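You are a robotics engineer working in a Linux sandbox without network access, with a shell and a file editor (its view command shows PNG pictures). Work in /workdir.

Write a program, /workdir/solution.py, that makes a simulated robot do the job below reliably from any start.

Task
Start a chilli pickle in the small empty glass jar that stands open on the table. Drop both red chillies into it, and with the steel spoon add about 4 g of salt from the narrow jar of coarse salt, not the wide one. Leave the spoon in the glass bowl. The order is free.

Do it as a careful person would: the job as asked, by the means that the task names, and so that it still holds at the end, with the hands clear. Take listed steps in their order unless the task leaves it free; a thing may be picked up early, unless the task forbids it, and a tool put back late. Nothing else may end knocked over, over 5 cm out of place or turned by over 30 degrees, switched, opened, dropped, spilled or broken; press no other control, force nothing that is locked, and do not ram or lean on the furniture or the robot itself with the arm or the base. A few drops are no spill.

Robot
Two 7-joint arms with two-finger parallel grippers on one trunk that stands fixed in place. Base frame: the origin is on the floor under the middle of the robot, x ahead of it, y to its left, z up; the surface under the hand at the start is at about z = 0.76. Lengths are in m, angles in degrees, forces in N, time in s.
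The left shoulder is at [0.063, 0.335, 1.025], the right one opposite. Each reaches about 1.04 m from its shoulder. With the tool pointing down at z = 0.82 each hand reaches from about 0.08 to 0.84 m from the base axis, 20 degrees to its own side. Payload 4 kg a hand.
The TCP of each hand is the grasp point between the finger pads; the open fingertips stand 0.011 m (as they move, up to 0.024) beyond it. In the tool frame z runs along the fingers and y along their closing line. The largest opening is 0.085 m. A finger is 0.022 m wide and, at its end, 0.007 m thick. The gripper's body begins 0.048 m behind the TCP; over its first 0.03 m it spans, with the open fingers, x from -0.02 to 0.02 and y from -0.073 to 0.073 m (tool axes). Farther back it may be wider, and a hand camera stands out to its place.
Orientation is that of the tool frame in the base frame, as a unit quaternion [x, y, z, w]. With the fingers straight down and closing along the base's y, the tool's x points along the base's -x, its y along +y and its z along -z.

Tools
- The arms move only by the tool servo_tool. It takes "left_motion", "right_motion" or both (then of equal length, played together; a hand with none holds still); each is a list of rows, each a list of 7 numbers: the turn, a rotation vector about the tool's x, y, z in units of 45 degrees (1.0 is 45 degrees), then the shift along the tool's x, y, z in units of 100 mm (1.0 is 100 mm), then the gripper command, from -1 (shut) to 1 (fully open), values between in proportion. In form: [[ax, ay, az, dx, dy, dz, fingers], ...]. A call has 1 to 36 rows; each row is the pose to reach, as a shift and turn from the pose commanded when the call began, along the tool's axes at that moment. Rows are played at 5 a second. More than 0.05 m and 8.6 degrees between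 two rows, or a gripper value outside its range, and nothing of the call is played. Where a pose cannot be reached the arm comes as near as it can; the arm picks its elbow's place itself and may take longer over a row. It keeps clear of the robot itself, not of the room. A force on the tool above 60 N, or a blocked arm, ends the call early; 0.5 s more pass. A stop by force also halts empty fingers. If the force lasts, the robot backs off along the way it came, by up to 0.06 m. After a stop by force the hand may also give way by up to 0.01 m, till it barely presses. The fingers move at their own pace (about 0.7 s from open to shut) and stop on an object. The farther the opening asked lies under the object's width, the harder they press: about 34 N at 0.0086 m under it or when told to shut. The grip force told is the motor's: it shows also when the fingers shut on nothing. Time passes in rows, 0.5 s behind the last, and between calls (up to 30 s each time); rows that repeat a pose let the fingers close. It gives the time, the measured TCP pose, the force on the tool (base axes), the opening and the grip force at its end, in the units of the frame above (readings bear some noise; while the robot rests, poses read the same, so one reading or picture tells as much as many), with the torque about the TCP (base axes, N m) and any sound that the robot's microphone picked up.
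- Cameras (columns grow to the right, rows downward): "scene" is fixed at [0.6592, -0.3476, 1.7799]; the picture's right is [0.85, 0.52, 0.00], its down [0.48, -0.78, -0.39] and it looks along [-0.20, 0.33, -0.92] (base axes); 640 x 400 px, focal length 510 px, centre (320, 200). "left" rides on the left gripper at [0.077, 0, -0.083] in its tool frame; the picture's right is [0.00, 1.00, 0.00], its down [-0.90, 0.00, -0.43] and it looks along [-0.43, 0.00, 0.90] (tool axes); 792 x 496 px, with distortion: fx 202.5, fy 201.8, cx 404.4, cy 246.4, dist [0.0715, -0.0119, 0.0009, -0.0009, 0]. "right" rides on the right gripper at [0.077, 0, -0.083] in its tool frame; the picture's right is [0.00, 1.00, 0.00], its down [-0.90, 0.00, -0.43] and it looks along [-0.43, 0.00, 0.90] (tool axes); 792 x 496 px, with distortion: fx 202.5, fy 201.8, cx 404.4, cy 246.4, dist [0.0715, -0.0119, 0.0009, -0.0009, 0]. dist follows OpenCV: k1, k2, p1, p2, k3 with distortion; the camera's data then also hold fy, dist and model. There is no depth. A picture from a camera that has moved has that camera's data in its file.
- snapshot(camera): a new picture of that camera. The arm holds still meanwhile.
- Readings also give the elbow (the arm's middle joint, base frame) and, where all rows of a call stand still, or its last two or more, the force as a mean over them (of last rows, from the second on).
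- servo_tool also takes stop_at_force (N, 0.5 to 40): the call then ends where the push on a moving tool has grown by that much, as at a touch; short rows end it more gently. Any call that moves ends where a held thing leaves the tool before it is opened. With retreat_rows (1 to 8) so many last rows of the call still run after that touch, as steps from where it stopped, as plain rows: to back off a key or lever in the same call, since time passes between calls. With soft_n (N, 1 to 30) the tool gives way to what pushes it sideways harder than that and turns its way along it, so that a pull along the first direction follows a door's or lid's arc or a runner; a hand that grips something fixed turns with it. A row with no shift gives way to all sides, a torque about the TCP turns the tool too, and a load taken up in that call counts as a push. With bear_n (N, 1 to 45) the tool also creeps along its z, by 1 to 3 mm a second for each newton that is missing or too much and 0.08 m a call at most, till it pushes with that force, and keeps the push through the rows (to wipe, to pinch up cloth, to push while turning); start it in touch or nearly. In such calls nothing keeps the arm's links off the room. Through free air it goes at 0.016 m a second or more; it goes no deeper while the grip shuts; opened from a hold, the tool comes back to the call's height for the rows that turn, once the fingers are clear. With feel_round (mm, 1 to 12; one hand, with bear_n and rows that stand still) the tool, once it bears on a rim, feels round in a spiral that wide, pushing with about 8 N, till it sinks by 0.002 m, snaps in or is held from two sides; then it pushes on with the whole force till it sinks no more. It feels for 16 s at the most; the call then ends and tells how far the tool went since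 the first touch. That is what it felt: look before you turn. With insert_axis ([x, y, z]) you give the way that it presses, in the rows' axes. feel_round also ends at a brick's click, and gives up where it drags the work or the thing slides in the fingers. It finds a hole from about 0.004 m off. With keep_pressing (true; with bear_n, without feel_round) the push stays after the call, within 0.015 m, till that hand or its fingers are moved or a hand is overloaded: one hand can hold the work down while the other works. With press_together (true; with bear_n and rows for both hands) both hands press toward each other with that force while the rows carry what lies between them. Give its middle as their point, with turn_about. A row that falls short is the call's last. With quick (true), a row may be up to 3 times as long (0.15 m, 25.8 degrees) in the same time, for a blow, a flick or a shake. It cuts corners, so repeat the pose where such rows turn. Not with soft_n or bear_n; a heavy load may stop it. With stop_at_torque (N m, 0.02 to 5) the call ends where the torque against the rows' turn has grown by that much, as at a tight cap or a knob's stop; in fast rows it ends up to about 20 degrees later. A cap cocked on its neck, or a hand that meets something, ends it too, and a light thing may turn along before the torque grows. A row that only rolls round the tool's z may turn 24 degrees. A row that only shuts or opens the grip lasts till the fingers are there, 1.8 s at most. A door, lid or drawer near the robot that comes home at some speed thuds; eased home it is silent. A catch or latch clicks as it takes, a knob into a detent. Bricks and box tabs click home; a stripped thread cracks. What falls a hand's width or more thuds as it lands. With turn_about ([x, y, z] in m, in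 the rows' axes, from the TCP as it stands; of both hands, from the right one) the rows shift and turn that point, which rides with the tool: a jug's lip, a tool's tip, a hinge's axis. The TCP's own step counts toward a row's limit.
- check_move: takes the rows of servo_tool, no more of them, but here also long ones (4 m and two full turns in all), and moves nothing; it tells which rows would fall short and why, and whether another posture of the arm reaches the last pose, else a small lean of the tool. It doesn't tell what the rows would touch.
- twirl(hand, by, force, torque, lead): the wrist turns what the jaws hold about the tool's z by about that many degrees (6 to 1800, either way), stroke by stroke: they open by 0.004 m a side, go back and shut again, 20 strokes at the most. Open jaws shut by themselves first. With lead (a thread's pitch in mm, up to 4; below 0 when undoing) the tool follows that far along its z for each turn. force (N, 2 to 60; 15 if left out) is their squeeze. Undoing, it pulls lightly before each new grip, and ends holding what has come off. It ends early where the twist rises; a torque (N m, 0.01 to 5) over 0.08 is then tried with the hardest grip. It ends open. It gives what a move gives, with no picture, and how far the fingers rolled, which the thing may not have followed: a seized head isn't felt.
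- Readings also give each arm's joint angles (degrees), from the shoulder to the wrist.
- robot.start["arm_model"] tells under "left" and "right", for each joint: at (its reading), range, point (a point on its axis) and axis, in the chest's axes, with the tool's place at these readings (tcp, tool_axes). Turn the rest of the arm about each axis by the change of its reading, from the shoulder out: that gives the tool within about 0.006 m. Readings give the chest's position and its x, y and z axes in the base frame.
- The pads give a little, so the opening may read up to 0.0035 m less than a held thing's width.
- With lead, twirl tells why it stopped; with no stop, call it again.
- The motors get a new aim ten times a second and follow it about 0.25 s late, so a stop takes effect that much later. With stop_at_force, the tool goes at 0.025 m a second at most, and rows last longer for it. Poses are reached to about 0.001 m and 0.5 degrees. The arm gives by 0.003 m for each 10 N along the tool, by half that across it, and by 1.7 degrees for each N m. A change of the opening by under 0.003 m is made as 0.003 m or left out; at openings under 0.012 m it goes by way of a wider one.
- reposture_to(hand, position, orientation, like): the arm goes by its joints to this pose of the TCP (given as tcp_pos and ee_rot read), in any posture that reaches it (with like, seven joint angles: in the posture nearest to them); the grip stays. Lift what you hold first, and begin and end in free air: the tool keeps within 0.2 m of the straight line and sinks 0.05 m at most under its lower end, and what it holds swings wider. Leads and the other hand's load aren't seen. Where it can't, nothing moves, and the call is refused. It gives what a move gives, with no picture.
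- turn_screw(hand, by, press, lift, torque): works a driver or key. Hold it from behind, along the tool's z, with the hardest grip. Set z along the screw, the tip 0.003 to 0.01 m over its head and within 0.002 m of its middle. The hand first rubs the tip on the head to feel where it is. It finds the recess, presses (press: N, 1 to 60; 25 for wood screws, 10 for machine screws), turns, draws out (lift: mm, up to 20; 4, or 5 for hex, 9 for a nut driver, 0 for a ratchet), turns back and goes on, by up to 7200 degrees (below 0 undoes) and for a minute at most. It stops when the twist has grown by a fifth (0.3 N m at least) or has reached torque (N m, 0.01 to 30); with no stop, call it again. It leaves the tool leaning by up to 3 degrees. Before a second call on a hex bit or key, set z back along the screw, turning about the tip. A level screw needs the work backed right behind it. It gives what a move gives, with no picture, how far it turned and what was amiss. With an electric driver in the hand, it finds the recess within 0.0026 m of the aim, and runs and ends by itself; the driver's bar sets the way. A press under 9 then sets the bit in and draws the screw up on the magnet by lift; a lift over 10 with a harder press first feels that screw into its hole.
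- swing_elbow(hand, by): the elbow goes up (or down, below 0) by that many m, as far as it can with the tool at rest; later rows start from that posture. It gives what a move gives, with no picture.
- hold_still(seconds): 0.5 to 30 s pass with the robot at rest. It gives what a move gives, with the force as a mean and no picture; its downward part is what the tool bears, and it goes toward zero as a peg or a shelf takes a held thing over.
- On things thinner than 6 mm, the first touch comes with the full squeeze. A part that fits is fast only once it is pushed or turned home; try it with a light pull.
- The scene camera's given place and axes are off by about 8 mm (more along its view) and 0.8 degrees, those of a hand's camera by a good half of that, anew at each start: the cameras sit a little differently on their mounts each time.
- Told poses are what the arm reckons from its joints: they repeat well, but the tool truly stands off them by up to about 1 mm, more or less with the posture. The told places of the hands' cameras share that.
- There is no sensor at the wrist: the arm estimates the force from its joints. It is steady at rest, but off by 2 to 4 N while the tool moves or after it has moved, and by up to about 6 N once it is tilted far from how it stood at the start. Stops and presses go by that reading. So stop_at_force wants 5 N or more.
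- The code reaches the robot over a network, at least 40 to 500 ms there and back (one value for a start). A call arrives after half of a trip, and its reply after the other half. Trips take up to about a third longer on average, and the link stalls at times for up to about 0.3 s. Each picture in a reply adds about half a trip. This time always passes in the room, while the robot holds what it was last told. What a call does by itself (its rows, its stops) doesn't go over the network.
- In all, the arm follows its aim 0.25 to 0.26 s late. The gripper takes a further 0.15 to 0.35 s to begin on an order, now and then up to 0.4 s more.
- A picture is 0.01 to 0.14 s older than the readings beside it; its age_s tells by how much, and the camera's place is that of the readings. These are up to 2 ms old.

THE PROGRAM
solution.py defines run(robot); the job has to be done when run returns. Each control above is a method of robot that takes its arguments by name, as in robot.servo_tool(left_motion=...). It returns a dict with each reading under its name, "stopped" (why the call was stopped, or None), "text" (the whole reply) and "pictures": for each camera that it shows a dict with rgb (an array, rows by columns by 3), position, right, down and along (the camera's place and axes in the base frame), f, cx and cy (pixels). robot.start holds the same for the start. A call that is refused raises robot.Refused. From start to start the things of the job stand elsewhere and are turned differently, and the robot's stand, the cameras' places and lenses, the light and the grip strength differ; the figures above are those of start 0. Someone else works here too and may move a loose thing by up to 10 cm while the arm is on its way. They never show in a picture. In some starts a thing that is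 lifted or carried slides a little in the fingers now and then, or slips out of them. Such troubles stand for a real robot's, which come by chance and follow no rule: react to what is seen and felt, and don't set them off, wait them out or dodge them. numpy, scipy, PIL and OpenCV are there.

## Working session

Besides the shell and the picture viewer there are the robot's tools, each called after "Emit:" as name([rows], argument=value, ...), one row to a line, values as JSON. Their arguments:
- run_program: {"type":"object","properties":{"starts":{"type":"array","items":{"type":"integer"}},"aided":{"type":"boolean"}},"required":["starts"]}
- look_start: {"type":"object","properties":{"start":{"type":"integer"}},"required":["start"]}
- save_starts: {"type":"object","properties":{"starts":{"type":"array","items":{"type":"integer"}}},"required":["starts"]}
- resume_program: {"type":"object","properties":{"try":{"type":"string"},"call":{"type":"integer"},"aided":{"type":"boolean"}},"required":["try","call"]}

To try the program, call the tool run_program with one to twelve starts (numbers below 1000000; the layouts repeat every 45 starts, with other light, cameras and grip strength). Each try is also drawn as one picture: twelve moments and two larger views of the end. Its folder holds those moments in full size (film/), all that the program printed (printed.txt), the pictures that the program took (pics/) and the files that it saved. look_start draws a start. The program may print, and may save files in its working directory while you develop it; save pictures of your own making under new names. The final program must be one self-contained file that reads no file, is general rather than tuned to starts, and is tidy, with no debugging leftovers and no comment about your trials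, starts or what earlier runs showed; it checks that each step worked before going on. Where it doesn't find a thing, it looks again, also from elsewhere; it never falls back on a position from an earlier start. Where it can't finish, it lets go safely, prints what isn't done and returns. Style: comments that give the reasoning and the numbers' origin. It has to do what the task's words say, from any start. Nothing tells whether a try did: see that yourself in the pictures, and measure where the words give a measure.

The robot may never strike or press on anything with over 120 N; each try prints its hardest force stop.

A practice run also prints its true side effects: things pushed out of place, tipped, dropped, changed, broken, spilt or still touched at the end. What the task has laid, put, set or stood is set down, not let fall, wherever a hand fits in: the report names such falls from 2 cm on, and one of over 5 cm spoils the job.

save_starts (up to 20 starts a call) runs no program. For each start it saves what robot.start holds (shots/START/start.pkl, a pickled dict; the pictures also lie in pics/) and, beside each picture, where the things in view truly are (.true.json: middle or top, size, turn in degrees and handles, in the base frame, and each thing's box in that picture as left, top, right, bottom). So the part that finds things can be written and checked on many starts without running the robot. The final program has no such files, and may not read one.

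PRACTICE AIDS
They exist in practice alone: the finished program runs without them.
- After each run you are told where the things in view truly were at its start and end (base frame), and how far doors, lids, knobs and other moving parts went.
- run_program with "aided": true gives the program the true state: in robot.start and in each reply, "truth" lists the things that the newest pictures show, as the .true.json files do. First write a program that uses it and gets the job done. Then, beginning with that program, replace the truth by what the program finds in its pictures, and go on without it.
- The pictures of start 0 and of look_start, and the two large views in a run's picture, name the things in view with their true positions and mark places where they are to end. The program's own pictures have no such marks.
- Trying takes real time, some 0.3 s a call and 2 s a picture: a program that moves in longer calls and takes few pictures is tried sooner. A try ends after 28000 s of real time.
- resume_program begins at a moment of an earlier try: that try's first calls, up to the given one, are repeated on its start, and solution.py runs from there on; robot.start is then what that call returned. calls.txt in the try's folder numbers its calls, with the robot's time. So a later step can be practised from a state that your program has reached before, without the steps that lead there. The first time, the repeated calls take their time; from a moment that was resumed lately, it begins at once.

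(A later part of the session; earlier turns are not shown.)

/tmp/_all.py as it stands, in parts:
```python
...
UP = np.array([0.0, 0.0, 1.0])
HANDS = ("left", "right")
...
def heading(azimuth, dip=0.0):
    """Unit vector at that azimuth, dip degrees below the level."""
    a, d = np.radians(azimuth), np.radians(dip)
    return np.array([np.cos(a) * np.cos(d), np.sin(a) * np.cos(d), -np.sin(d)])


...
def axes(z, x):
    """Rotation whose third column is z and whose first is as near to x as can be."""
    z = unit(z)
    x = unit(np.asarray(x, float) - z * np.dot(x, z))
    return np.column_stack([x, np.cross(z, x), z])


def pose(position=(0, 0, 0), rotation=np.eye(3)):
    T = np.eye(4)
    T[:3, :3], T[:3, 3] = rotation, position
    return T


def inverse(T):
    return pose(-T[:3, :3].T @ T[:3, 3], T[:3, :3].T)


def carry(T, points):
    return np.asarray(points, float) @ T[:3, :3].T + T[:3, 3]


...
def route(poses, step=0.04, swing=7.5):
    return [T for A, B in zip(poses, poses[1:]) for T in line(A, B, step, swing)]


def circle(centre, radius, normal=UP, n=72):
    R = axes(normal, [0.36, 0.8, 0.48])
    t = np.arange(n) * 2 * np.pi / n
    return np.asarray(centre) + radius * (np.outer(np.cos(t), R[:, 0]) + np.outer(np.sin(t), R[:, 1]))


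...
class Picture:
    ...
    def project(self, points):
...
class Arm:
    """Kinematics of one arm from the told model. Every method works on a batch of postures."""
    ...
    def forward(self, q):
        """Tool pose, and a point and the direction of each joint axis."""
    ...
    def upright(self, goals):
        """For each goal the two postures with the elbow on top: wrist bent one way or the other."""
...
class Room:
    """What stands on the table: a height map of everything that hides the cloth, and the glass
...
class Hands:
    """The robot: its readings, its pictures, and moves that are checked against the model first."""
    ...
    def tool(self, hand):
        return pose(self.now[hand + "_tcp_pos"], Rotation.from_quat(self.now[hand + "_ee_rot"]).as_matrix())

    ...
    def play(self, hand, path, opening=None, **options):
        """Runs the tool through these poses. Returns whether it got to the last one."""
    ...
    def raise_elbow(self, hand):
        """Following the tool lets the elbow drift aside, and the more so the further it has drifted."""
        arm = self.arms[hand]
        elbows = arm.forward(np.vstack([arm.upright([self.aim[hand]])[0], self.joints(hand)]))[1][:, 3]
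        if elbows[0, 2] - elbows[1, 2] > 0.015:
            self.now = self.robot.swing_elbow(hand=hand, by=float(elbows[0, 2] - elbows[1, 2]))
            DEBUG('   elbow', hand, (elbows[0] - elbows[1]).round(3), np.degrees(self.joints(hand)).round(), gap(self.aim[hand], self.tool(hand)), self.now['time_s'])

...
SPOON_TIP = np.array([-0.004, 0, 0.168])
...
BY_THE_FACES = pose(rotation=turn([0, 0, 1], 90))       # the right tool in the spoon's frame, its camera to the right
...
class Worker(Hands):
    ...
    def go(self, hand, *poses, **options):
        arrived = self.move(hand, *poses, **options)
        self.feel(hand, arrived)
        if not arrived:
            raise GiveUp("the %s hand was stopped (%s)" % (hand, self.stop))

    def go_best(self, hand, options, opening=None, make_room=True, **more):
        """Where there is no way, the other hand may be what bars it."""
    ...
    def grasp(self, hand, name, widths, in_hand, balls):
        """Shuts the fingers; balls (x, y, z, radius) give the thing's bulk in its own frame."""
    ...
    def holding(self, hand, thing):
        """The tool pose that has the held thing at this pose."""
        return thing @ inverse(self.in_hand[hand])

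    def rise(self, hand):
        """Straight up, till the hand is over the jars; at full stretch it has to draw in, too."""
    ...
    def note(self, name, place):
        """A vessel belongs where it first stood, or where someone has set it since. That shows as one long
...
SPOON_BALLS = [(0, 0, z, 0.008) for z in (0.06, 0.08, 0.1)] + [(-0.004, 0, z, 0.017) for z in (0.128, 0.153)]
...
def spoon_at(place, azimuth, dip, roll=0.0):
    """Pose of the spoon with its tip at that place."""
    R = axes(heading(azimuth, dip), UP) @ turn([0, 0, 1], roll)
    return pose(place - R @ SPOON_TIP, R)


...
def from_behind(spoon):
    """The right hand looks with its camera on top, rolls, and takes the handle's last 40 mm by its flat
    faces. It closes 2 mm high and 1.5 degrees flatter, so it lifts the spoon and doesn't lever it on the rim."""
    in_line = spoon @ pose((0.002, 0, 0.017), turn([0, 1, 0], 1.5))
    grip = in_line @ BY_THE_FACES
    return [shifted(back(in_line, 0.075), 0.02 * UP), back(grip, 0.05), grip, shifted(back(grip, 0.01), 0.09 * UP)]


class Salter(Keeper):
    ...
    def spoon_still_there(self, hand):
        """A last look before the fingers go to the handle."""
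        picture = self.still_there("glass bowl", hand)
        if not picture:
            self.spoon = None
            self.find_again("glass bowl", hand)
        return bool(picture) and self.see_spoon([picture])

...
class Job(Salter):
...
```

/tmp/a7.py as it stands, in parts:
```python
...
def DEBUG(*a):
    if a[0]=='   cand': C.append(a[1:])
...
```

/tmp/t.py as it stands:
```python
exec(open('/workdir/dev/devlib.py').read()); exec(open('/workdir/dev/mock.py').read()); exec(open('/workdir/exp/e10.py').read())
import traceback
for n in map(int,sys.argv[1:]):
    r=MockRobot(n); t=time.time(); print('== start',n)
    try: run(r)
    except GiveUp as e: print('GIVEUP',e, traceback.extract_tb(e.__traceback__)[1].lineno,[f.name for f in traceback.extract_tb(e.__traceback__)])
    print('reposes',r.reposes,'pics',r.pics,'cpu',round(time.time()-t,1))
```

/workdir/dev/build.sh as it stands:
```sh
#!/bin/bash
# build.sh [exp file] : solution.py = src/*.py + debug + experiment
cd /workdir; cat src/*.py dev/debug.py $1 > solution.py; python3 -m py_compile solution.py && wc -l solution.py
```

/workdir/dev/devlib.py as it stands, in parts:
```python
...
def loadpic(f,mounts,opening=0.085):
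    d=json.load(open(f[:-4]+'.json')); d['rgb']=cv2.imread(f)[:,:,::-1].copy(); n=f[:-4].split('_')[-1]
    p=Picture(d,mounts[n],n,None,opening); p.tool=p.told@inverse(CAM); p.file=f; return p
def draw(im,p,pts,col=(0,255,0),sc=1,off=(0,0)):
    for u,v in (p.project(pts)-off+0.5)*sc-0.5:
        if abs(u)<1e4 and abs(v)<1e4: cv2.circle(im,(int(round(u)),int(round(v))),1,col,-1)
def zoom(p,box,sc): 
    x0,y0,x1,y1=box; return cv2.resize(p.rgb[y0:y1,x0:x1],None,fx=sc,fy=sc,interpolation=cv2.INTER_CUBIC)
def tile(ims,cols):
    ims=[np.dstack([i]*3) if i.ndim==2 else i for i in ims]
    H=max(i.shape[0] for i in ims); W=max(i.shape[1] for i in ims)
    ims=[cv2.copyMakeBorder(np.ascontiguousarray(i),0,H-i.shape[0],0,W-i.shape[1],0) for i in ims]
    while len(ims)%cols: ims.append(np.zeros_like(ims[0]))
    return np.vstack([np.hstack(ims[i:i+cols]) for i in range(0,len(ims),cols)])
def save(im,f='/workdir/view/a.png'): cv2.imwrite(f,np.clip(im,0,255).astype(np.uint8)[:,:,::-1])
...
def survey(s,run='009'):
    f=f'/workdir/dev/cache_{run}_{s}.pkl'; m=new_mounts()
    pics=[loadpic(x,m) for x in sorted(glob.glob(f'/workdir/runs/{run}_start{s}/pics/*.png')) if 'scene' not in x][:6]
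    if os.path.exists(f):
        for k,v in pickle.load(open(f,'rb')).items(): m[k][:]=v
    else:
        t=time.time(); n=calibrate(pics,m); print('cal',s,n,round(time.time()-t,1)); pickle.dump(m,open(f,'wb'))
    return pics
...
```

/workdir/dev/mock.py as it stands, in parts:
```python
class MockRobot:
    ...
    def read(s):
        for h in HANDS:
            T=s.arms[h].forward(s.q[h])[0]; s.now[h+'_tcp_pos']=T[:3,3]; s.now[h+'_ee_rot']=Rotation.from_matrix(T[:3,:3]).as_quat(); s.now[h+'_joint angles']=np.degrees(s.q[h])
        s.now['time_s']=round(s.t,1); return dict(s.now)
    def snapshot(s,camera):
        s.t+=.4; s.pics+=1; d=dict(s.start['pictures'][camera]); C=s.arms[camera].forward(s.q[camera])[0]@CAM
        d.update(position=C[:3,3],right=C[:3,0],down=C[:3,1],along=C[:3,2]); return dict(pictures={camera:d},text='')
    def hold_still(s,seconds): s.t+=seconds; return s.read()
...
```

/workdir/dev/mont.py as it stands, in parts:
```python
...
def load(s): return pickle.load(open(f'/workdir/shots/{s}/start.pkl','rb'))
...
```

```bash
cd /workdir && cat dev/debug.py && cat > /tmp/mk.py <<'EOF'
exec(open('/workdir/dev/devlib.py').read())
import zlib,base64
P=survey(92,'035'); room=Room(); room.survey(P)
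blob=base64.b64encode(zlib.compress(pickle.dumps(dict(h=room.heights.astype(np.float32).tolist(),m={p.name:p.mount.tolist() for p in P})))).decode()
open('/workdir/exp/saucer.py','w').write('''

BLOB=%r
def run(robot):
    import zlib,base64,pickle
    D=pickle.loads(zlib.decompress(base64.b64decode(BLOB)))
    st=dict(robot.start); st.update(robot.hold_still(seconds=0.5)); st['arm_model']=robot.start['arm_model']
    st['pictures']={h:robot.snapshot(camera=h)['pictures'][h] for h in HANDS}
    robot.start=st
    job=Job(robot); job.room.heights=np.array(D['h'],float)
    for h in HANDS: job.mounts[h][:]=D['m'][h]
    job.grip['right']=0.036/0.0425-1
    job.note('glass bowl',np.array([0.638,0.1087,0.81])); job.note('empty jar',np.array([0.756,-0.1,0.8])); job.note('salt jar',np.array([0.926,0.122,0.8]))
    def tell(tag):
        r=robot.snapshot(camera='left')
        T=job.tool('right')
        print(tag,job.now['time_s'],T[:3,3].round(3),T[:3,2].round(2),job.now['right_joint angles'],job.now['right_contact_force'],[(t.get('centre'),t.get('turn',t)) for t in r.get('truth',[]) if isinstance(t,dict) and t['name']=='white saucer'])
    job.go_best('left',[(0,[pose((0.50,0.30,0.90),axes(heading(-80,15),UP))])],opening=0.085,make_room=False)
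    tell('start')
    print(job.spoon_still_there('right'))
    spoon=job.spoon
    _,near,grip,up=from_behind(spoon)
    rows=route([job.aim['right'],near,grip],0.015,8.2)
    for k in range(0,len(rows),4):
        job.play('right',rows[k:k+4]); tell('in%%d'%%k)
    job.grasp("right", "spoon", (0.0008, 0.004), pose((0, 0, -0.017)) @ inverse(BY_THE_FACES), SPOON_BALLS); tell('grasp')
    job.go('right',up,step=0.02); tell('up')
    job.rise('right'); tell('rise')
    job.go_best('left',[(0,[pose((0.45,0.36,1.0),axes(heading(-70,15),UP))])],opening=0.085,make_room=False)
    job.raise_elbow=lambda hand:None
    job.go_best("right", [(0, [job.holding("right", spoon_at(np.array([0.64, 0.03, 1.0]), 75, 5))])],make_room=False); tell('show')
    Hands.raise_elbow(job,'right'); tell('elbow')
''' % blob)
EOF
python3 /tmp/mk.py; dev/build.sh exp/saucer.py
```

```text
import pickle as _pickle
_last = {}
def DEBUG(*a):
    np.set_printoptions(suppress=True, linewidth=200)
    with open('log.txt', 'a') as f: print(*a, file=f)
def TRUTH(name):
    return [t['centre'] for t in _last.get('truth') or [] if t['name'] == name]
def _picture(self, camera, reply=None, _plain=Hands.picture):
    import sys
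    reply = reply or self.robot.snapshot(camera=camera)
    p = _plain(self, camera, reply); _last['truth'] = reply.get('truth'); n = _last['n'] = _last.get('n', -1) + 1
    chain = []; f = sys._getframe(1)
    while f and len(chain) < 4: chain.append(f.f_code.co_name); f = f.f_back
    meta = dict(name=camera, told=p.told, mount=p.mount.copy(), opening=p.opening, tools={h: self.tool(h) for h in HANDS}, in_hand=dict(getattr(self, 'in_hand', {})),
                load=dict(self.load), places=dict(getattr(self, 'places', {})), truth=_last['truth'], chain=chain, tag=_last.pop('tag', ''), time=self.now['time_s'])
    _last.setdefault('metas', []).append(meta)
    with open('metas.pkl', 'wb') as f: _pickle.dump(_last['metas'], f)
    DEBUG('      pic', n, camera, self.now['time_s'], meta['tag'], chain[:3])
    return p
Hands.picture = _picture
def TAG(t): _last['tag'] = t
class _Logged:
    def __init__(s, robot, hands): s.r, s.h, s.start, s.Refused = robot, hands, robot.start, robot.Refused
    def __getattr__(s, name):
        def call(**k):
            import sys
            r = getattr(s.r, name)(**k)
            if name != 'snapshot':
                hs = [h for h in HANDS if h + '_motion' in k or k.get('hand') == h] or HANDS
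                chain = []; f = sys._getframe(1)
                while f and len(chain) < 6: chain.append(f.f_code.co_name); f = f.f_back
                with open('moves.txt', 'a') as f:
                    print(r['time_s'], name, [c for c in chain if c not in ('play', 'move', 'go')][:3], *[(h, len(k.get(h + '_motion', [])), r[h + '_tcp_pos'], np.round(r[h + '_joint angles']).astype(int).tolist(), r[h + '_gripper_width'], r[h + '_contact_force']) for h in hs],
                          r['stopped'], [l for l in r['text'].split('\n') if not l.startswith(('left_', 'right_', 'time_s', 'chest', 'truth'))], file=f)
            return r
        return call
def _init(self, robot, _plain=Hands.__init__): _plain(self, _Logged(robot, self))
Hands.__init__ = _init
2429 solution.py
```

Emit:
resume_program(try="035_start92", call=153, aided=true)

```text
start 92: the program ran to its end; ended at 205 s after 26 calls; force stops 0; side effects: spoon is still touched; picture: runs/036_start92/film.png
truly, at the start (base frame, m): chilli middle [0.373, -0.046, 0.763], turned -18.0 degrees; empty jar middle [0.686, -0.063, 0.819], turned 106.0 degrees; chilli middle [0.266, -0.33, 0.764], turned -121.0 degrees; spoon middle [0.683, 0.11, 0.8], turned 13.0 degrees; salt jar middle [0.926, 0.122, 0.821], turned 40.0 degrees; glass bowl middle [0.638, 0.108, 0.787], turned -90.0 degrees; turmeric slice middle [0.497, -0.164, 0.767], turned 50.0 degrees; turmeric slice middle [0.519, -0.147, 0.773], turned -170.0 degrees; chilli middle [0.509, -0.253, 0.764], turned -90.0 degrees; turmeric slice middle [0.526, -0.172, 0.769], turned -20.0 degrees; turmeric slice middle [0.502, -0.13, 0.768], turned 120.0 degrees; blue saucer middle [0.515, -0.155, 0.769], turned -90.0 degrees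; turmeric slice middle [0.517, -0.15, 0.768], turned -90.0 degrees; chilli middle [0.509, -0.323, 0.763], turned -95.0 degrees; chilli middle [0.508, -0.385, 0.763], turned -89.0 degrees; ginger slice middle [0.499, -0.031, 0.768], turned -20.0 degrees
truly, at the end (base frame, m): chilli middle [0.373, -0.046, 0.763], turned -18.0 degrees; empty jar middle [0.756, -0.1, 0.819], turned 95.0 degrees; chilli middle [0.266, -0.33, 0.764], turned -121.0 degrees; spoon middle [0.62, -0.045, 1.005], turned -106.0 degrees; salt jar middle [0.926, 0.122, 0.821], turned 40.0 degrees; glass bowl middle [0.641, 0.11, 0.787], turned -90.0 degrees; lemon wedge middle [0.522, 0.377, 0.77], turned -98.0 degrees; lemon wedge middle [0.521, 0.331, 0.77], turned -85.0 degrees; lemon wedge middle [0.553, 0.38, 0.771], turned -91.0 degrees; lemon wedge middle [0.552, 0.331, 0.771], turned -88.0 degrees; steel plate middle [0.54, 0.355, 0.77], turned -90.0 degrees; turmeric slice middle [0.519, -0.147, 0.773], turned -170.0 degrees; lemon wedge middle [0.581, 0.38, 0.77], turned -83.0 degrees; lemon wedge middle [0.582, 0.331, 0.77], turned -100.0 degrees; turmeric slice middle [0.517, -0.15, 0.768], turned -90.0 degrees; turmeric slice middle [0.526, -0.172, 0.769], turned -20.0 degrees
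start 183.5 [ 0.539 -0.029  0.882] [ 0.56  0.73 -0.39] [3.1, 47.5, -13.8, 131.2, 37.2, -59.3, 7.2] [0.8, 0.1, 1.5] [([0.515, -0.02, 0.769], {'name': 'white saucer', 'centre': [0.515, -0.02, 0.769], 'size': [0.112, 0.109, 0.018], 'yaw': -90.0, 'tilt': 0, 'foot_top_z': [0.76, 0.778]})]
True
in0 185.3 [ 0.544 -0.022  0.873] [ 0.55  0.73 -0.39] [-3.5, 51.2, -24.0, 129.5, 33.4, -54.2, -17.1] [0.6, 1.3, 1.6] [([0.515, -0.02, 0.769], {'name': 'white saucer', 'centre': [0.515, -0.02, 0.769], 'size': [0.112, 0.109, 0.018], 'yaw': -90.0, 'tilt': 0, 'foot_top_z': [0.76, 0.778]})]
in4 187.5 [ 0.547 -0.016  0.864] [ 0.54  0.74 -0.4 ] [-9.5, 55.9, -33.7, 127.9, 29.1, -49.1, -40.0] [0.5, 0.1, 0.8] [([0.515, -0.02, 0.769], {'name': 'white saucer', 'centre': [0.515, -0.02, 0.769], 'size': [0.112, 0.109, 0.018], 'yaw': -90.0, 'tilt': 0, 'foot_top_z': [0.76, 0.778]})]
in8 188.9 [ 0.557 -0.003  0.852] [ 0.54  0.74 -0.4 ] [-13.2, 62.1, -41.5, 124.6, 24.6, -44.9, -54.5] [0.3, -1.2, 1.7] [([0.515, -0.02, 0.769], {'name': 'white saucer', 'centre': [0.515, -0.02, 0.769], 'size': [0.112, 0.109, 0.018], 'yaw': -90.0, 'tilt': 0, 'foot_top_z': [0.76, 0.778]})]
in12 190.2 [0.578 0.025 0.837] [ 0.54  0.74 -0.39] [-9.1, 64.7, -41.1, 119.0, 22.9, -43.7, -54.3] [0.4, 0.4, 0.7] [([0.515, -0.02, 0.769], {'name': 'white saucer', 'centre': [0.515, -0.02, 0.769], 'size': [0.112, 0.109, 0.018], 'yaw': -90.0, 'tilt': 0, 'foot_top_z': [0.76, 0.778]})]
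grasp 191.6 [0.578 0.025 0.837] [ 0.54  0.74 -0.4 ] [-9.1, 64.7, -41.0, 119.0, 22.8, -43.6, -54.3] [0.8, -0.1, 1.2] [([0.515, -0.02, 0.769], {'name': 'white saucer', 'centre': [0.515, -0.02, 0.769], 'size': [0.112, 0.109, 0.018], 'yaw': -90.0, 'tilt': 0, 'foot_top_z': [0.76, 0.778]})]
up 193.2 [0.572 0.017 0.931] [ 0.54  0.74 -0.4 ] [-13.4, 50.6, -47.1, 121.2, 19.7, -34.0, -60.8] [0.7, 0.5, 0.2] []
rise 194.3 [0.572 0.018 0.961] [ 0.54  0.74 -0.4 ] [-15.2, 46.8, -50.0, 120.6, 19.0, -29.8, -62.8] [1.9, 0.2, -0.4] []
show 199.6 [ 0.6   -0.114  1.018] [ 0.25  0.96 -0.09] [-49.5, 89.3, -90.4, 100.6, 11.7, 24.5, -11.2] [0.3, 1.1, 2.0] []
elbow 204.6 [ 0.6   -0.114  1.018] [ 0.25  0.96 -0.09] [-20.2, 48.0, -15.3, 101.9, -85.8, 73.5, 58.8] [0.5, 0.8, 1.4] []
```

```bash
cd /workdir && ls runs/036_start92/pics | grep png | tail -16; cat > /tmp/v.py <<'EOF'
exec(open('/workdir/dev/devlib.py').read()); DEBUG=lambda *a:None
fs=sorted(glob.glob('/workdir/runs/036_start92/pics/*left.png'))[-10:]
m={p.name:p.mount for p in survey(92,'035')}
ims=[]
for f in fs:
    p=loadpic(f,m); u,v=p.project(np.array([[0.53,-0.03,0.81]]))[0].astype(int)
    im=zoom(p,(u-80,v-60,u+80,v+50),4).copy(); draw(im,p,circle(np.array([0.515,-0.02,0.778]),0.056,n=40),sc=4,off=(u-80,v-60))
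    cv2.putText(im,os.path.basename(f),(3,18),0,0.7,(255,255,0),2); ims.append(im)
save(tile(ims,3))
EOF
python3 /tmp/v.py; cat runs/036_start92/moves.txt | cut -c1-250
```

```text
178_right.png
180_left.png
181_right.png
185_left.png
186_right.png
188_left.png
190_left.png
192_left.png
194_left.png
196_left.png
199_left.png
201_left.png
204_left.png
207_left.png
182.2 reposture_to ['by_joints', 'change_posture', 'reach'] ('left', 0, [0.4995, 0.2994, 1.0499], [-35, 37, -2, 100, 118, -94, -39], 0.0851, [0.4, 3.4, 1.8]) None []
183.5 servo_tool ['change_posture', 'reach', 'go_best'] ('left', 4, [0.5001, 0.2995, 0.8997], [-35, 55, 0, 102, 118, -86, -21], 0.0851, [-3.9, 3.7, 3.5]) None ["left joints allow a turn about the tool's z of: [240.0, -160.0]"]
185.3 servo_tool ['run', '<module>', '_run_code'] ('right', 4, [0.5435, -0.0225, 0.8727], [-4, 51, -24, 130, 33, -54, -17], 0.0364, [0.6, 1.3, 1.6]) None ["right joints allow a turn about the tool's z of: [290.0, -280.0]"]
187.5 servo_tool ['run', '<module>', '_run_code'] ('right', 4, [0.547, -0.0162, 0.8643], [-10, 56, -34, 128, 29, -49, -40], 0.0364, [0.5, 0.1, 0.8]) None ["right joints allow a turn about the tool's z of: [260.0, -320.0]"]
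188.9 servo_tool ['run', '<module>', '_run_code'] ('right', 4, [0.5574, -0.0032, 0.8521], [-13, 62, -42, 125, 25, -45, -54], 0.0364, [0.3, -1.2, 1.7]) None ["right joints allow a turn about the tool's z of: [230.0, -360.0]"]
190.2 servo_tool ['run', '<module>', '_run_code'] ('right', 3, [0.5777, 0.0253, 0.8371], [-9, 65, -41, 119, 23, -44, -54], 0.0364, [0.4, 0.4, 0.7]) None ["right joints allow a turn about the tool's z of: [230.0, -360.0]"]
191.6 servo_tool ['fingers', 'grasp', 'run'] ('right', 1, [0.5778, 0.0252, 0.8373], [-9, 65, -41, 119, 23, -44, -54], 0.0018, [0.8, -0.1, 1.2]) None ["right joints allow a turn about the tool's z of: [230.0, -360.0]"]
193.2 servo_tool ['run', '<module>', '_run_code'] ('right', 5, [0.5722, 0.0173, 0.9312], [-13, 51, -47, 121, 20, -34, -61], 0.0018, [0.7, 0.5, 0.2]) None ["right joints allow a turn about the tool's z of: [240.0, -360.0]"]
194.3 servo_tool ['rise', 'run', '<module>'] ('right', 2, [0.5716, 0.0177, 0.9612], [-15, 47, -50, 121, 19, -30, -63], 0.0018, [1.9, 0.2, -0.4]) None ["right joints allow a turn about the tool's z of: [250.0, -360.0]"]
195.6 servo_tool ['reach', 'go_best', 'run'] ('left', 3, [0.4497, 0.3606, 0.9998], [-45, 39, 4, 111, 120, -92, -26], 0.0851, [-2.7, 4.1, 0.3]) None ["left joints allow a turn about the tool's z of: [250.0, -160.0]"]
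199.6 servo_tool ['reach', 'go_best', 'run'] ('right', 17, [0.6003, -0.1144, 1.0183], [-50, 89, -90, 101, 12, 24, -11], 0.0018, [0.3, 1.1, 2.0]) None ["right joints allow a turn about the tool's z of: [230.0, -230.0]"]
204.6 swing_elbow ['raise_elbow', 'run', '<module>'] ('right', 0, [0.6, -0.1145, 1.0184], [-20, 48, -15, 102, -86, 74, 59], 0.0018, [0.5, 0.8, 1.4]) None []
```

View /workdir/view/a.png

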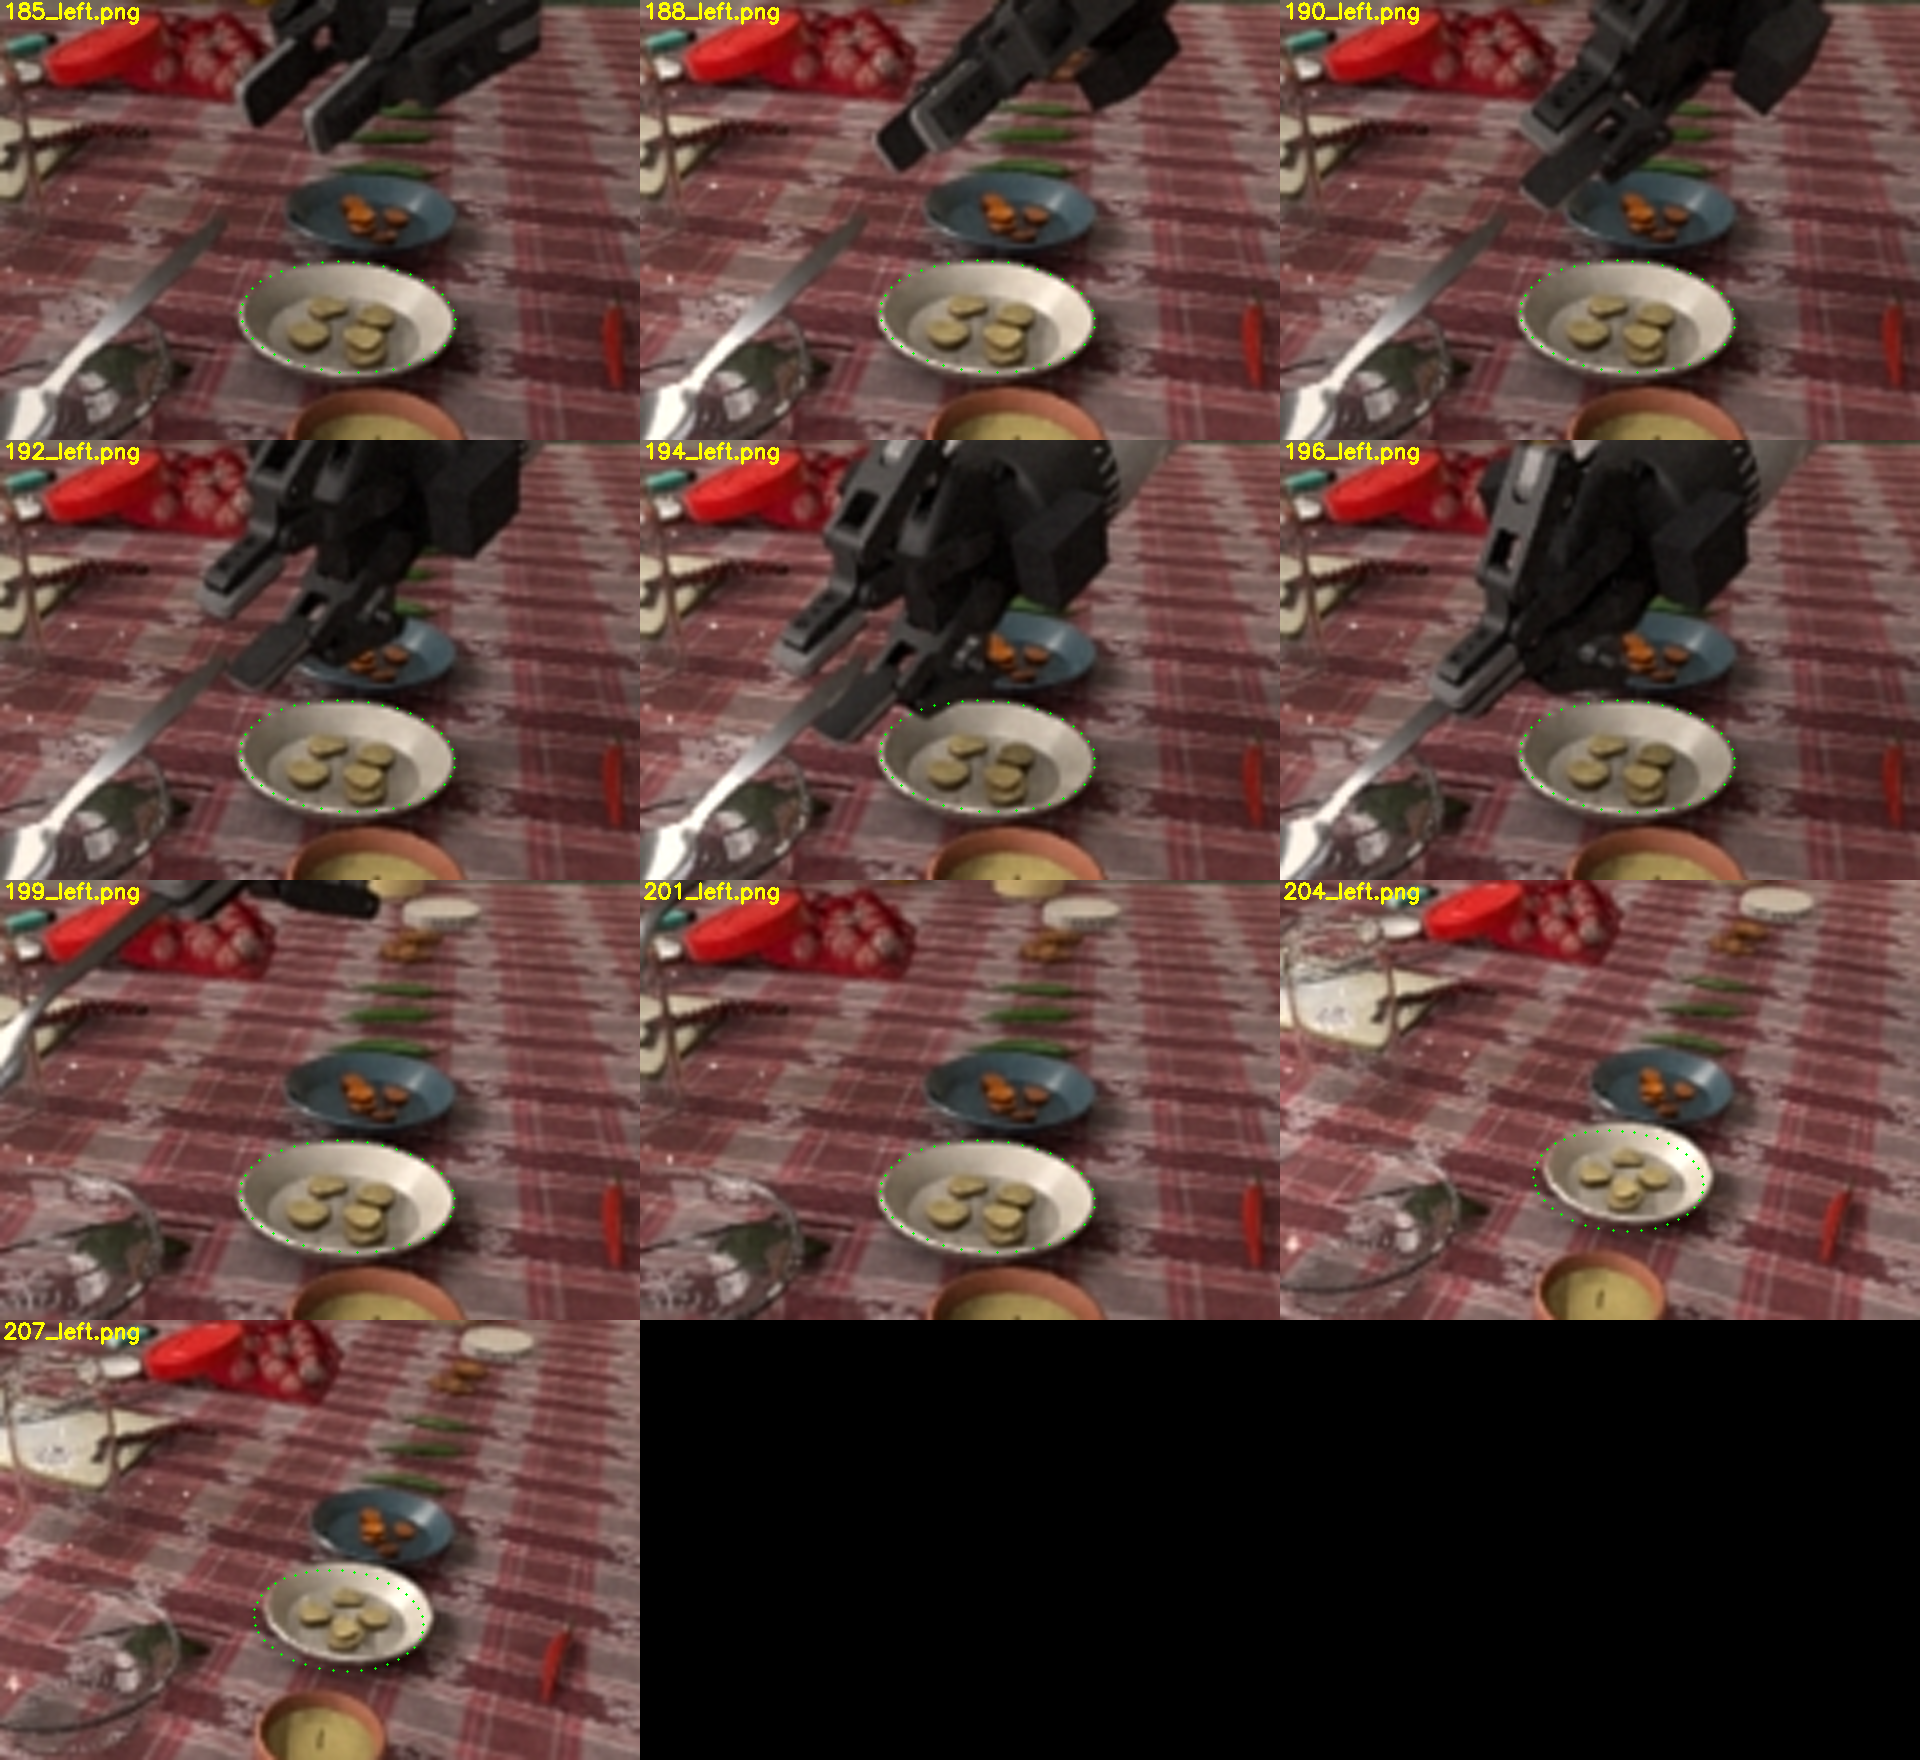

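```bash
cd /workdir && cat dev/t.py; sed -n 1,80p dev/mock.py 2>/dev/null; cat > /tmp/path.py <<'EOF'
exec(open('/workdir/dev/devlib.py').read())
st=pickle.load(open('/workdir/shots/2/start.pkl','rb'))
arm=Arm(st,'right')
q=np.radians([-15.2, 46.8, -50.0, 120.6, 19.0, -29.8, -62.8]); in_hand=pose((0, 0, -0.017)) @ inverse(BY_THE_FACES)
goal=spoon_at(np.array([0.64, 0.03, 1.0]), 75, 5)@inverse(in_hand)
for g in arm.upright([goal]):
    print(np.degrees(g).round())
    Ts=arm.forward(np.linspace(q,g,14))[0]
    for T in Ts: print('   tcp',T[:3,3].round(3),'tip',carry(T@in_hand,SPOON_TIP).round(3))
EOF
python3 /tmp/path.py
```

```text
import sys
exec(open('/workdir/dev/devlib.py').read()); exec(open('/workdir/dev/mock.py').read()); exec(open(sys.argv[1]).read())
import traceback
if os.environ.get('Q'): DEBUG=lambda *a:print(*a) if a[0]=='STEP' and os.environ['Q']=='2' else None
if os.environ.get('V'):
    _p=Hands.play
    def _play(self,hand,path,*a,**k):
        r=_p(self,hand,path,*a,**k); T=self.tool(hand)
        print('     play',hand,len(path),T[:3,3].round(2),round(azimuth_of(T[:3,2])),round(dip_of(T[:3,2])),np.degrees(self.joints(hand)).round().astype(int).tolist(),[f.name for f in traceback.extract_stack()][2:5]); return r
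    Hands.play=_play
for n in map(int,sys.argv[2:]):
    r=ROBOT=MockRobot(n); t=time.time(); print('== start',n)
    try: run(r)
    except GiveUp as e: print('GIVEUP',e, traceback.extract_tb(e.__traceback__)[1].lineno,[f.name for f in traceback.extract_tb(e.__traceback__)])
    print('t',r.t.__round__(),'reposes',r.reposes,'pics',r.pics,'cpu',round(time.time()-t,1))
class MockRobot:
    """kinematics only; pictures come from a survey run, perception is patched by mockjob()"""
    class Refused(Exception): pass
    def __init__(s,n):
        s.start=pickle.load(open(f'/workdir/shots/{n}/start.pkl','rb')); s.now=dict(s.start); s.t=0; s.n=n
        s.arms={h:Arm(s.start,h) for h in HANDS}; s.q={h:np.radians(s.start[h+'_joint angles']) for h in HANDS}
        s.cmd={h:s.arms[h].forward(s.q[h])[0] for h in HANDS}; s.log=[]; s.block={h:0 for h in HANDS}; s.reposes=0; s.pics=0; s.now['stopped']=None
    def read(s):
        for h in HANDS:
            T=s.arms[h].forward(s.q[h])[0]; s.now[h+'_tcp_pos']=T[:3,3]; s.now[h+'_ee_rot']=Rotation.from_matrix(T[:3,:3]).as_quat(); s.now[h+'_joint angles']=np.degrees(s.q[h])
        s.now['time_s']=round(s.t,1); return dict(s.now)
    def snapshot(s,camera):
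        s.t+=.4; s.pics+=1; d=dict(s.start['pictures'][camera]); C=s.arms[camera].forward(s.q[camera])[0]@CAM
        d.update(position=C[:3,3],right=C[:3,0],down=C[:3,1],along=C[:3,2]); return dict(pictures={camera:d},text='')
    def hold_still(s,seconds): s.t+=seconds; return s.read()
    def servo_tool(s,**k):
        for h in HANDS:
            if h+'_motion' in k:
                rows=k[h+'_motion']; assert 1<=len(rows)<=36
                P=[s.cmd[h]@pose(np.array(r[3:6])*.1,Rotation.from_rotvec(np.array(r[:3])*np.pi/4).as_matrix()) for r in rows]
                for A,B in zip([s.cmd[h]]+P,P):
                    d,a=gap(A,B); assert d<=0.05 and a<=8.6,(d,a)
                qs,e=s.arms[h].follow(s.q[h][None],[route([s.cmd[h]]+P,0.02,4)]); s.q[h]=qs[0,-1]; s.cmd[h]=P[-1]
                if e.max()>0.003: print('   MOCK short',h,e.max(),np.degrees(s.q[h]).round()); s.cmd[h]=s.arms[h].forward(s.q[h])[0]
                s.now[h+'_gripper_width']=max(s.block[h],(rows[-1][6]+1)*0.0425); s.t+=len(rows)*.2+.9
        return s.read()
    def reposture_to(s,hand,position,orientation,like):
        if os.environ.get('R'): print('   refuse',[f.name for f in traceback.extract_stack()][-7:-2]); raise s.Refused('no')
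        T=pose(position,Rotation.from_quat(orientation).as_matrix()); q=s.arms[hand].approach(np.radians(like)[None],T[None],10)[0][0]
        s.t+=1+np.degrees(abs(q-s.q[hand]).max())/20; s.q[hand]=q; s.cmd[hand]=T; s.reposes+=1; return s.read()
def _swing(s,hand,by):
    u=s.arms[hand].upright([s.cmd[hand]]); s.q[hand]=u[0 if s.q[hand][5]>0 else 1]; s.t+=3; return s.read()
MockRobot.swing_elbow=_swing
def _survey(self):
    n=self.robot.n; ROBOT.job=self
    self.look_from(VIEWS)
    real=glob.glob(f'/workdir/dev/cache_*_{n}.pkl')
    self.room.heights[:]=TABLE; P=self.room.grid.points(0)[...,:2]; T=truth(n)
    for t in T:
        if t['name'] not in RIMS and t['name'] not in('spoon','chilli') and t['foot_top_z'][1]>0.775 and max(t['size'][:2])<0.3:
            m=np.linalg.norm(P-t['centre'][:2],axis=-1)<min(t['size'][:2])/2+0.01; self.room.heights[m]=np.maximum(self.room.heights[m],min(0.885,t['foot_top_z'][1]+0.015))
    b=tfind(n,'glass bowl')[0]; R=turn(UP,b['yaw']+90); bc=np.array(b['centre'])
    for off,r,top in(((.192,.287),.068,.885),((-.148,.007),.045,.82),((-.098,.247),.08,.80),((.07,.27),.04,.83)):
        self.room.heights[np.linalg.norm(P-(bc+R@[*off,0])[:2],axis=-1)<r]=top
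    if real: self.room.survey(survey(n,sorted(real)[-1].split('_')[-2]))
    for name in RIMS: self.note(name,np.array([*tfind(n,name)[0]['centre'][:2],RIMS[name][1]]))
    self.robot.spoon=leaning(self.places['glass bowl'],np.array([[b['yaw']+90+6.7,6.5,.0585,0]]))[0]
    self.room.cloth=self.room.heights==TABLE
    self.robot.pods=[pose([*t['centre'][:2],TABLE+POD_RADIUS],axes(UP,heading(t['yaw']+90))) for t in tfind(n,'chilli')[:2]]
    self.robot.salt=0
def _grasp(self,hand,name,widths,in_hand,balls):
    self.robot.block[hand]=sum(widths)/2; _g(self,hand,name,widths,in_hand,balls)
    if name=='chilli':
        P=self.robot.pods; P.pop(int(np.argmin([gap(p,self.tool(hand))[0] for p in P])))
def _release(self,hand,opening):
    T=self.tool(hand)@self.in_hand[hand]
    if self.held[hand]=='spoon': self.robot.spoon=T
    if self.held[hand]=='chilli' and T[2,3]<0.8: self.robot.pods.append(T)
    self.robot.block[hand]=0; _r(self,hand,opening)
_g,_r=Job.grasp,Job.release
Job.survey=_survey; Job.grasp=_grasp; Job.release=_release
Job.still_there=lambda s,n,h,b=0:s.view(h)
TAG=lambda t:None; TRUTH=lambda n:[]
fit_held_spoon=lambda *a,**k:(None,0)
find_leaning_spoon=lambda p,b:(ROBOT.spoon,1)
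find_chillies=lambda p,g,l=0:[x.copy() for x in ROBOT.pods if np.all((g.cell(x[:3,3])>0)&(g.cell(x[:3,3])<g.shape))]
find_vessel=lambda p,n,near,*a:(np.array([*near[:2],RIMS[n][1]]),1)
fit_held_jar=lambda p,g:(g,1)
def salt_on_spoon(p,s,heaped): return (3.3 if ROBOT.job.salt==0 else 0.7) if heaped else 0
_seen={}
def salt_by_colour(p,r):
    if id(p) not in _seen: ROBOT.salt+=3.3 if ROBOT.salt==0 else 0.7; _seen[id(p)]=(p,ROBOT.salt)
    return _seen[id(p)][1]
def salt_by_change(p,b,r): return salt_by_colour(p,r)
def red_in_jar(p,r): ROBOT.red=getattr(ROBOT,'red',0)+0.0003; return ROBOT.red
if os.environ.get('T'):
    RNG=np.random.default_rng(int(os.environ['T']))
    def _there(s,name,hand,b=0):
        R=s.robot; R.true=getattr(R,'true',None) or dict(s.places); p=s.view(hand)
        if name in s.room.glass and RNG.random()<0.08:
[ -6.  47.   6. 102. -94.  87.  59.]
   tcp [0.571 0.018 0.961] tip [0.651 0.13  0.897]
   tcp [ 0.575 -0.023  0.898] tip [0.651 0.072 0.808]
   tcp [ 0.565 -0.063  0.847] tip [0.629 0.018 0.736]
   tcp [ 0.545 -0.096  0.809] tip [ 0.593 -0.025  0.684]
   tcp [ 0.519 -0.119  0.785] tip [ 0.549 -0.054  0.652]
   tcp [ 0.494 -0.132  0.774] tip [ 0.506 -0.065  0.639]
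   tcp [ 0.474 -0.133  0.775] tip [ 0.471 -0.06   0.643]
   tcp [ 0.463 -0.127  0.787] tip [ 0.451 -0.042  0.662]
   tcp [ 0.464 -0.115  0.808] tip [ 0.448 -0.016  0.695]
   tcp [ 0.477 -0.103  0.838] tip [0.464 0.011 0.739]
   tcp [ 0.501 -0.094  0.874] tip [0.497 0.033 0.792]
   tcp [ 0.533 -0.092  0.916] tip [0.541 0.046 0.854]
   tcp [ 0.568 -0.099  0.964] tip [0.591 0.045 0.924]
   tcp [ 0.601 -0.115  1.017] tip [0.64 0.03 1.  ]
[  -6.   47.    6.  102.   86.  -87. -121.]
   tcp [0.571 0.018 0.961] tip [0.651 0.13  0.897]
   tcp [0.6   0.004 0.968] tip [0.688 0.114 0.913]
   tcp [ 0.624 -0.009  0.977] tip [0.717 0.1   0.93 ]
   tcp [ 0.643 -0.022  0.987] tip [0.74  0.087 0.948]
   tcp [ 0.657 -0.033  0.997] tip [0.755 0.077 0.966]
   tcp [ 0.666 -0.043  1.006] tip [0.764 0.069 0.982]
   tcp [ 0.671 -0.052  1.014] tip [0.767 0.063 0.997]
   tcp [ 0.671 -0.061  1.021] tip [0.763 0.059 1.008]
   tcp [ 0.667 -0.068  1.025] tip [0.753 0.056 1.016]
   tcp [ 0.66  -0.076  1.027] tip [0.739 0.053 1.02 ]
   tcp [ 0.649 -0.084  1.028] tip [0.719 0.05  1.02 ]
   tcp [ 0.636 -0.093  1.026] tip [0.696 0.045 1.016]
   tcp [ 0.619 -0.103  1.022] tip [0.67  0.039 1.009]
   tcp [ 0.601 -0.115  1.017] tip [0.64 0.03 1.  ]
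```

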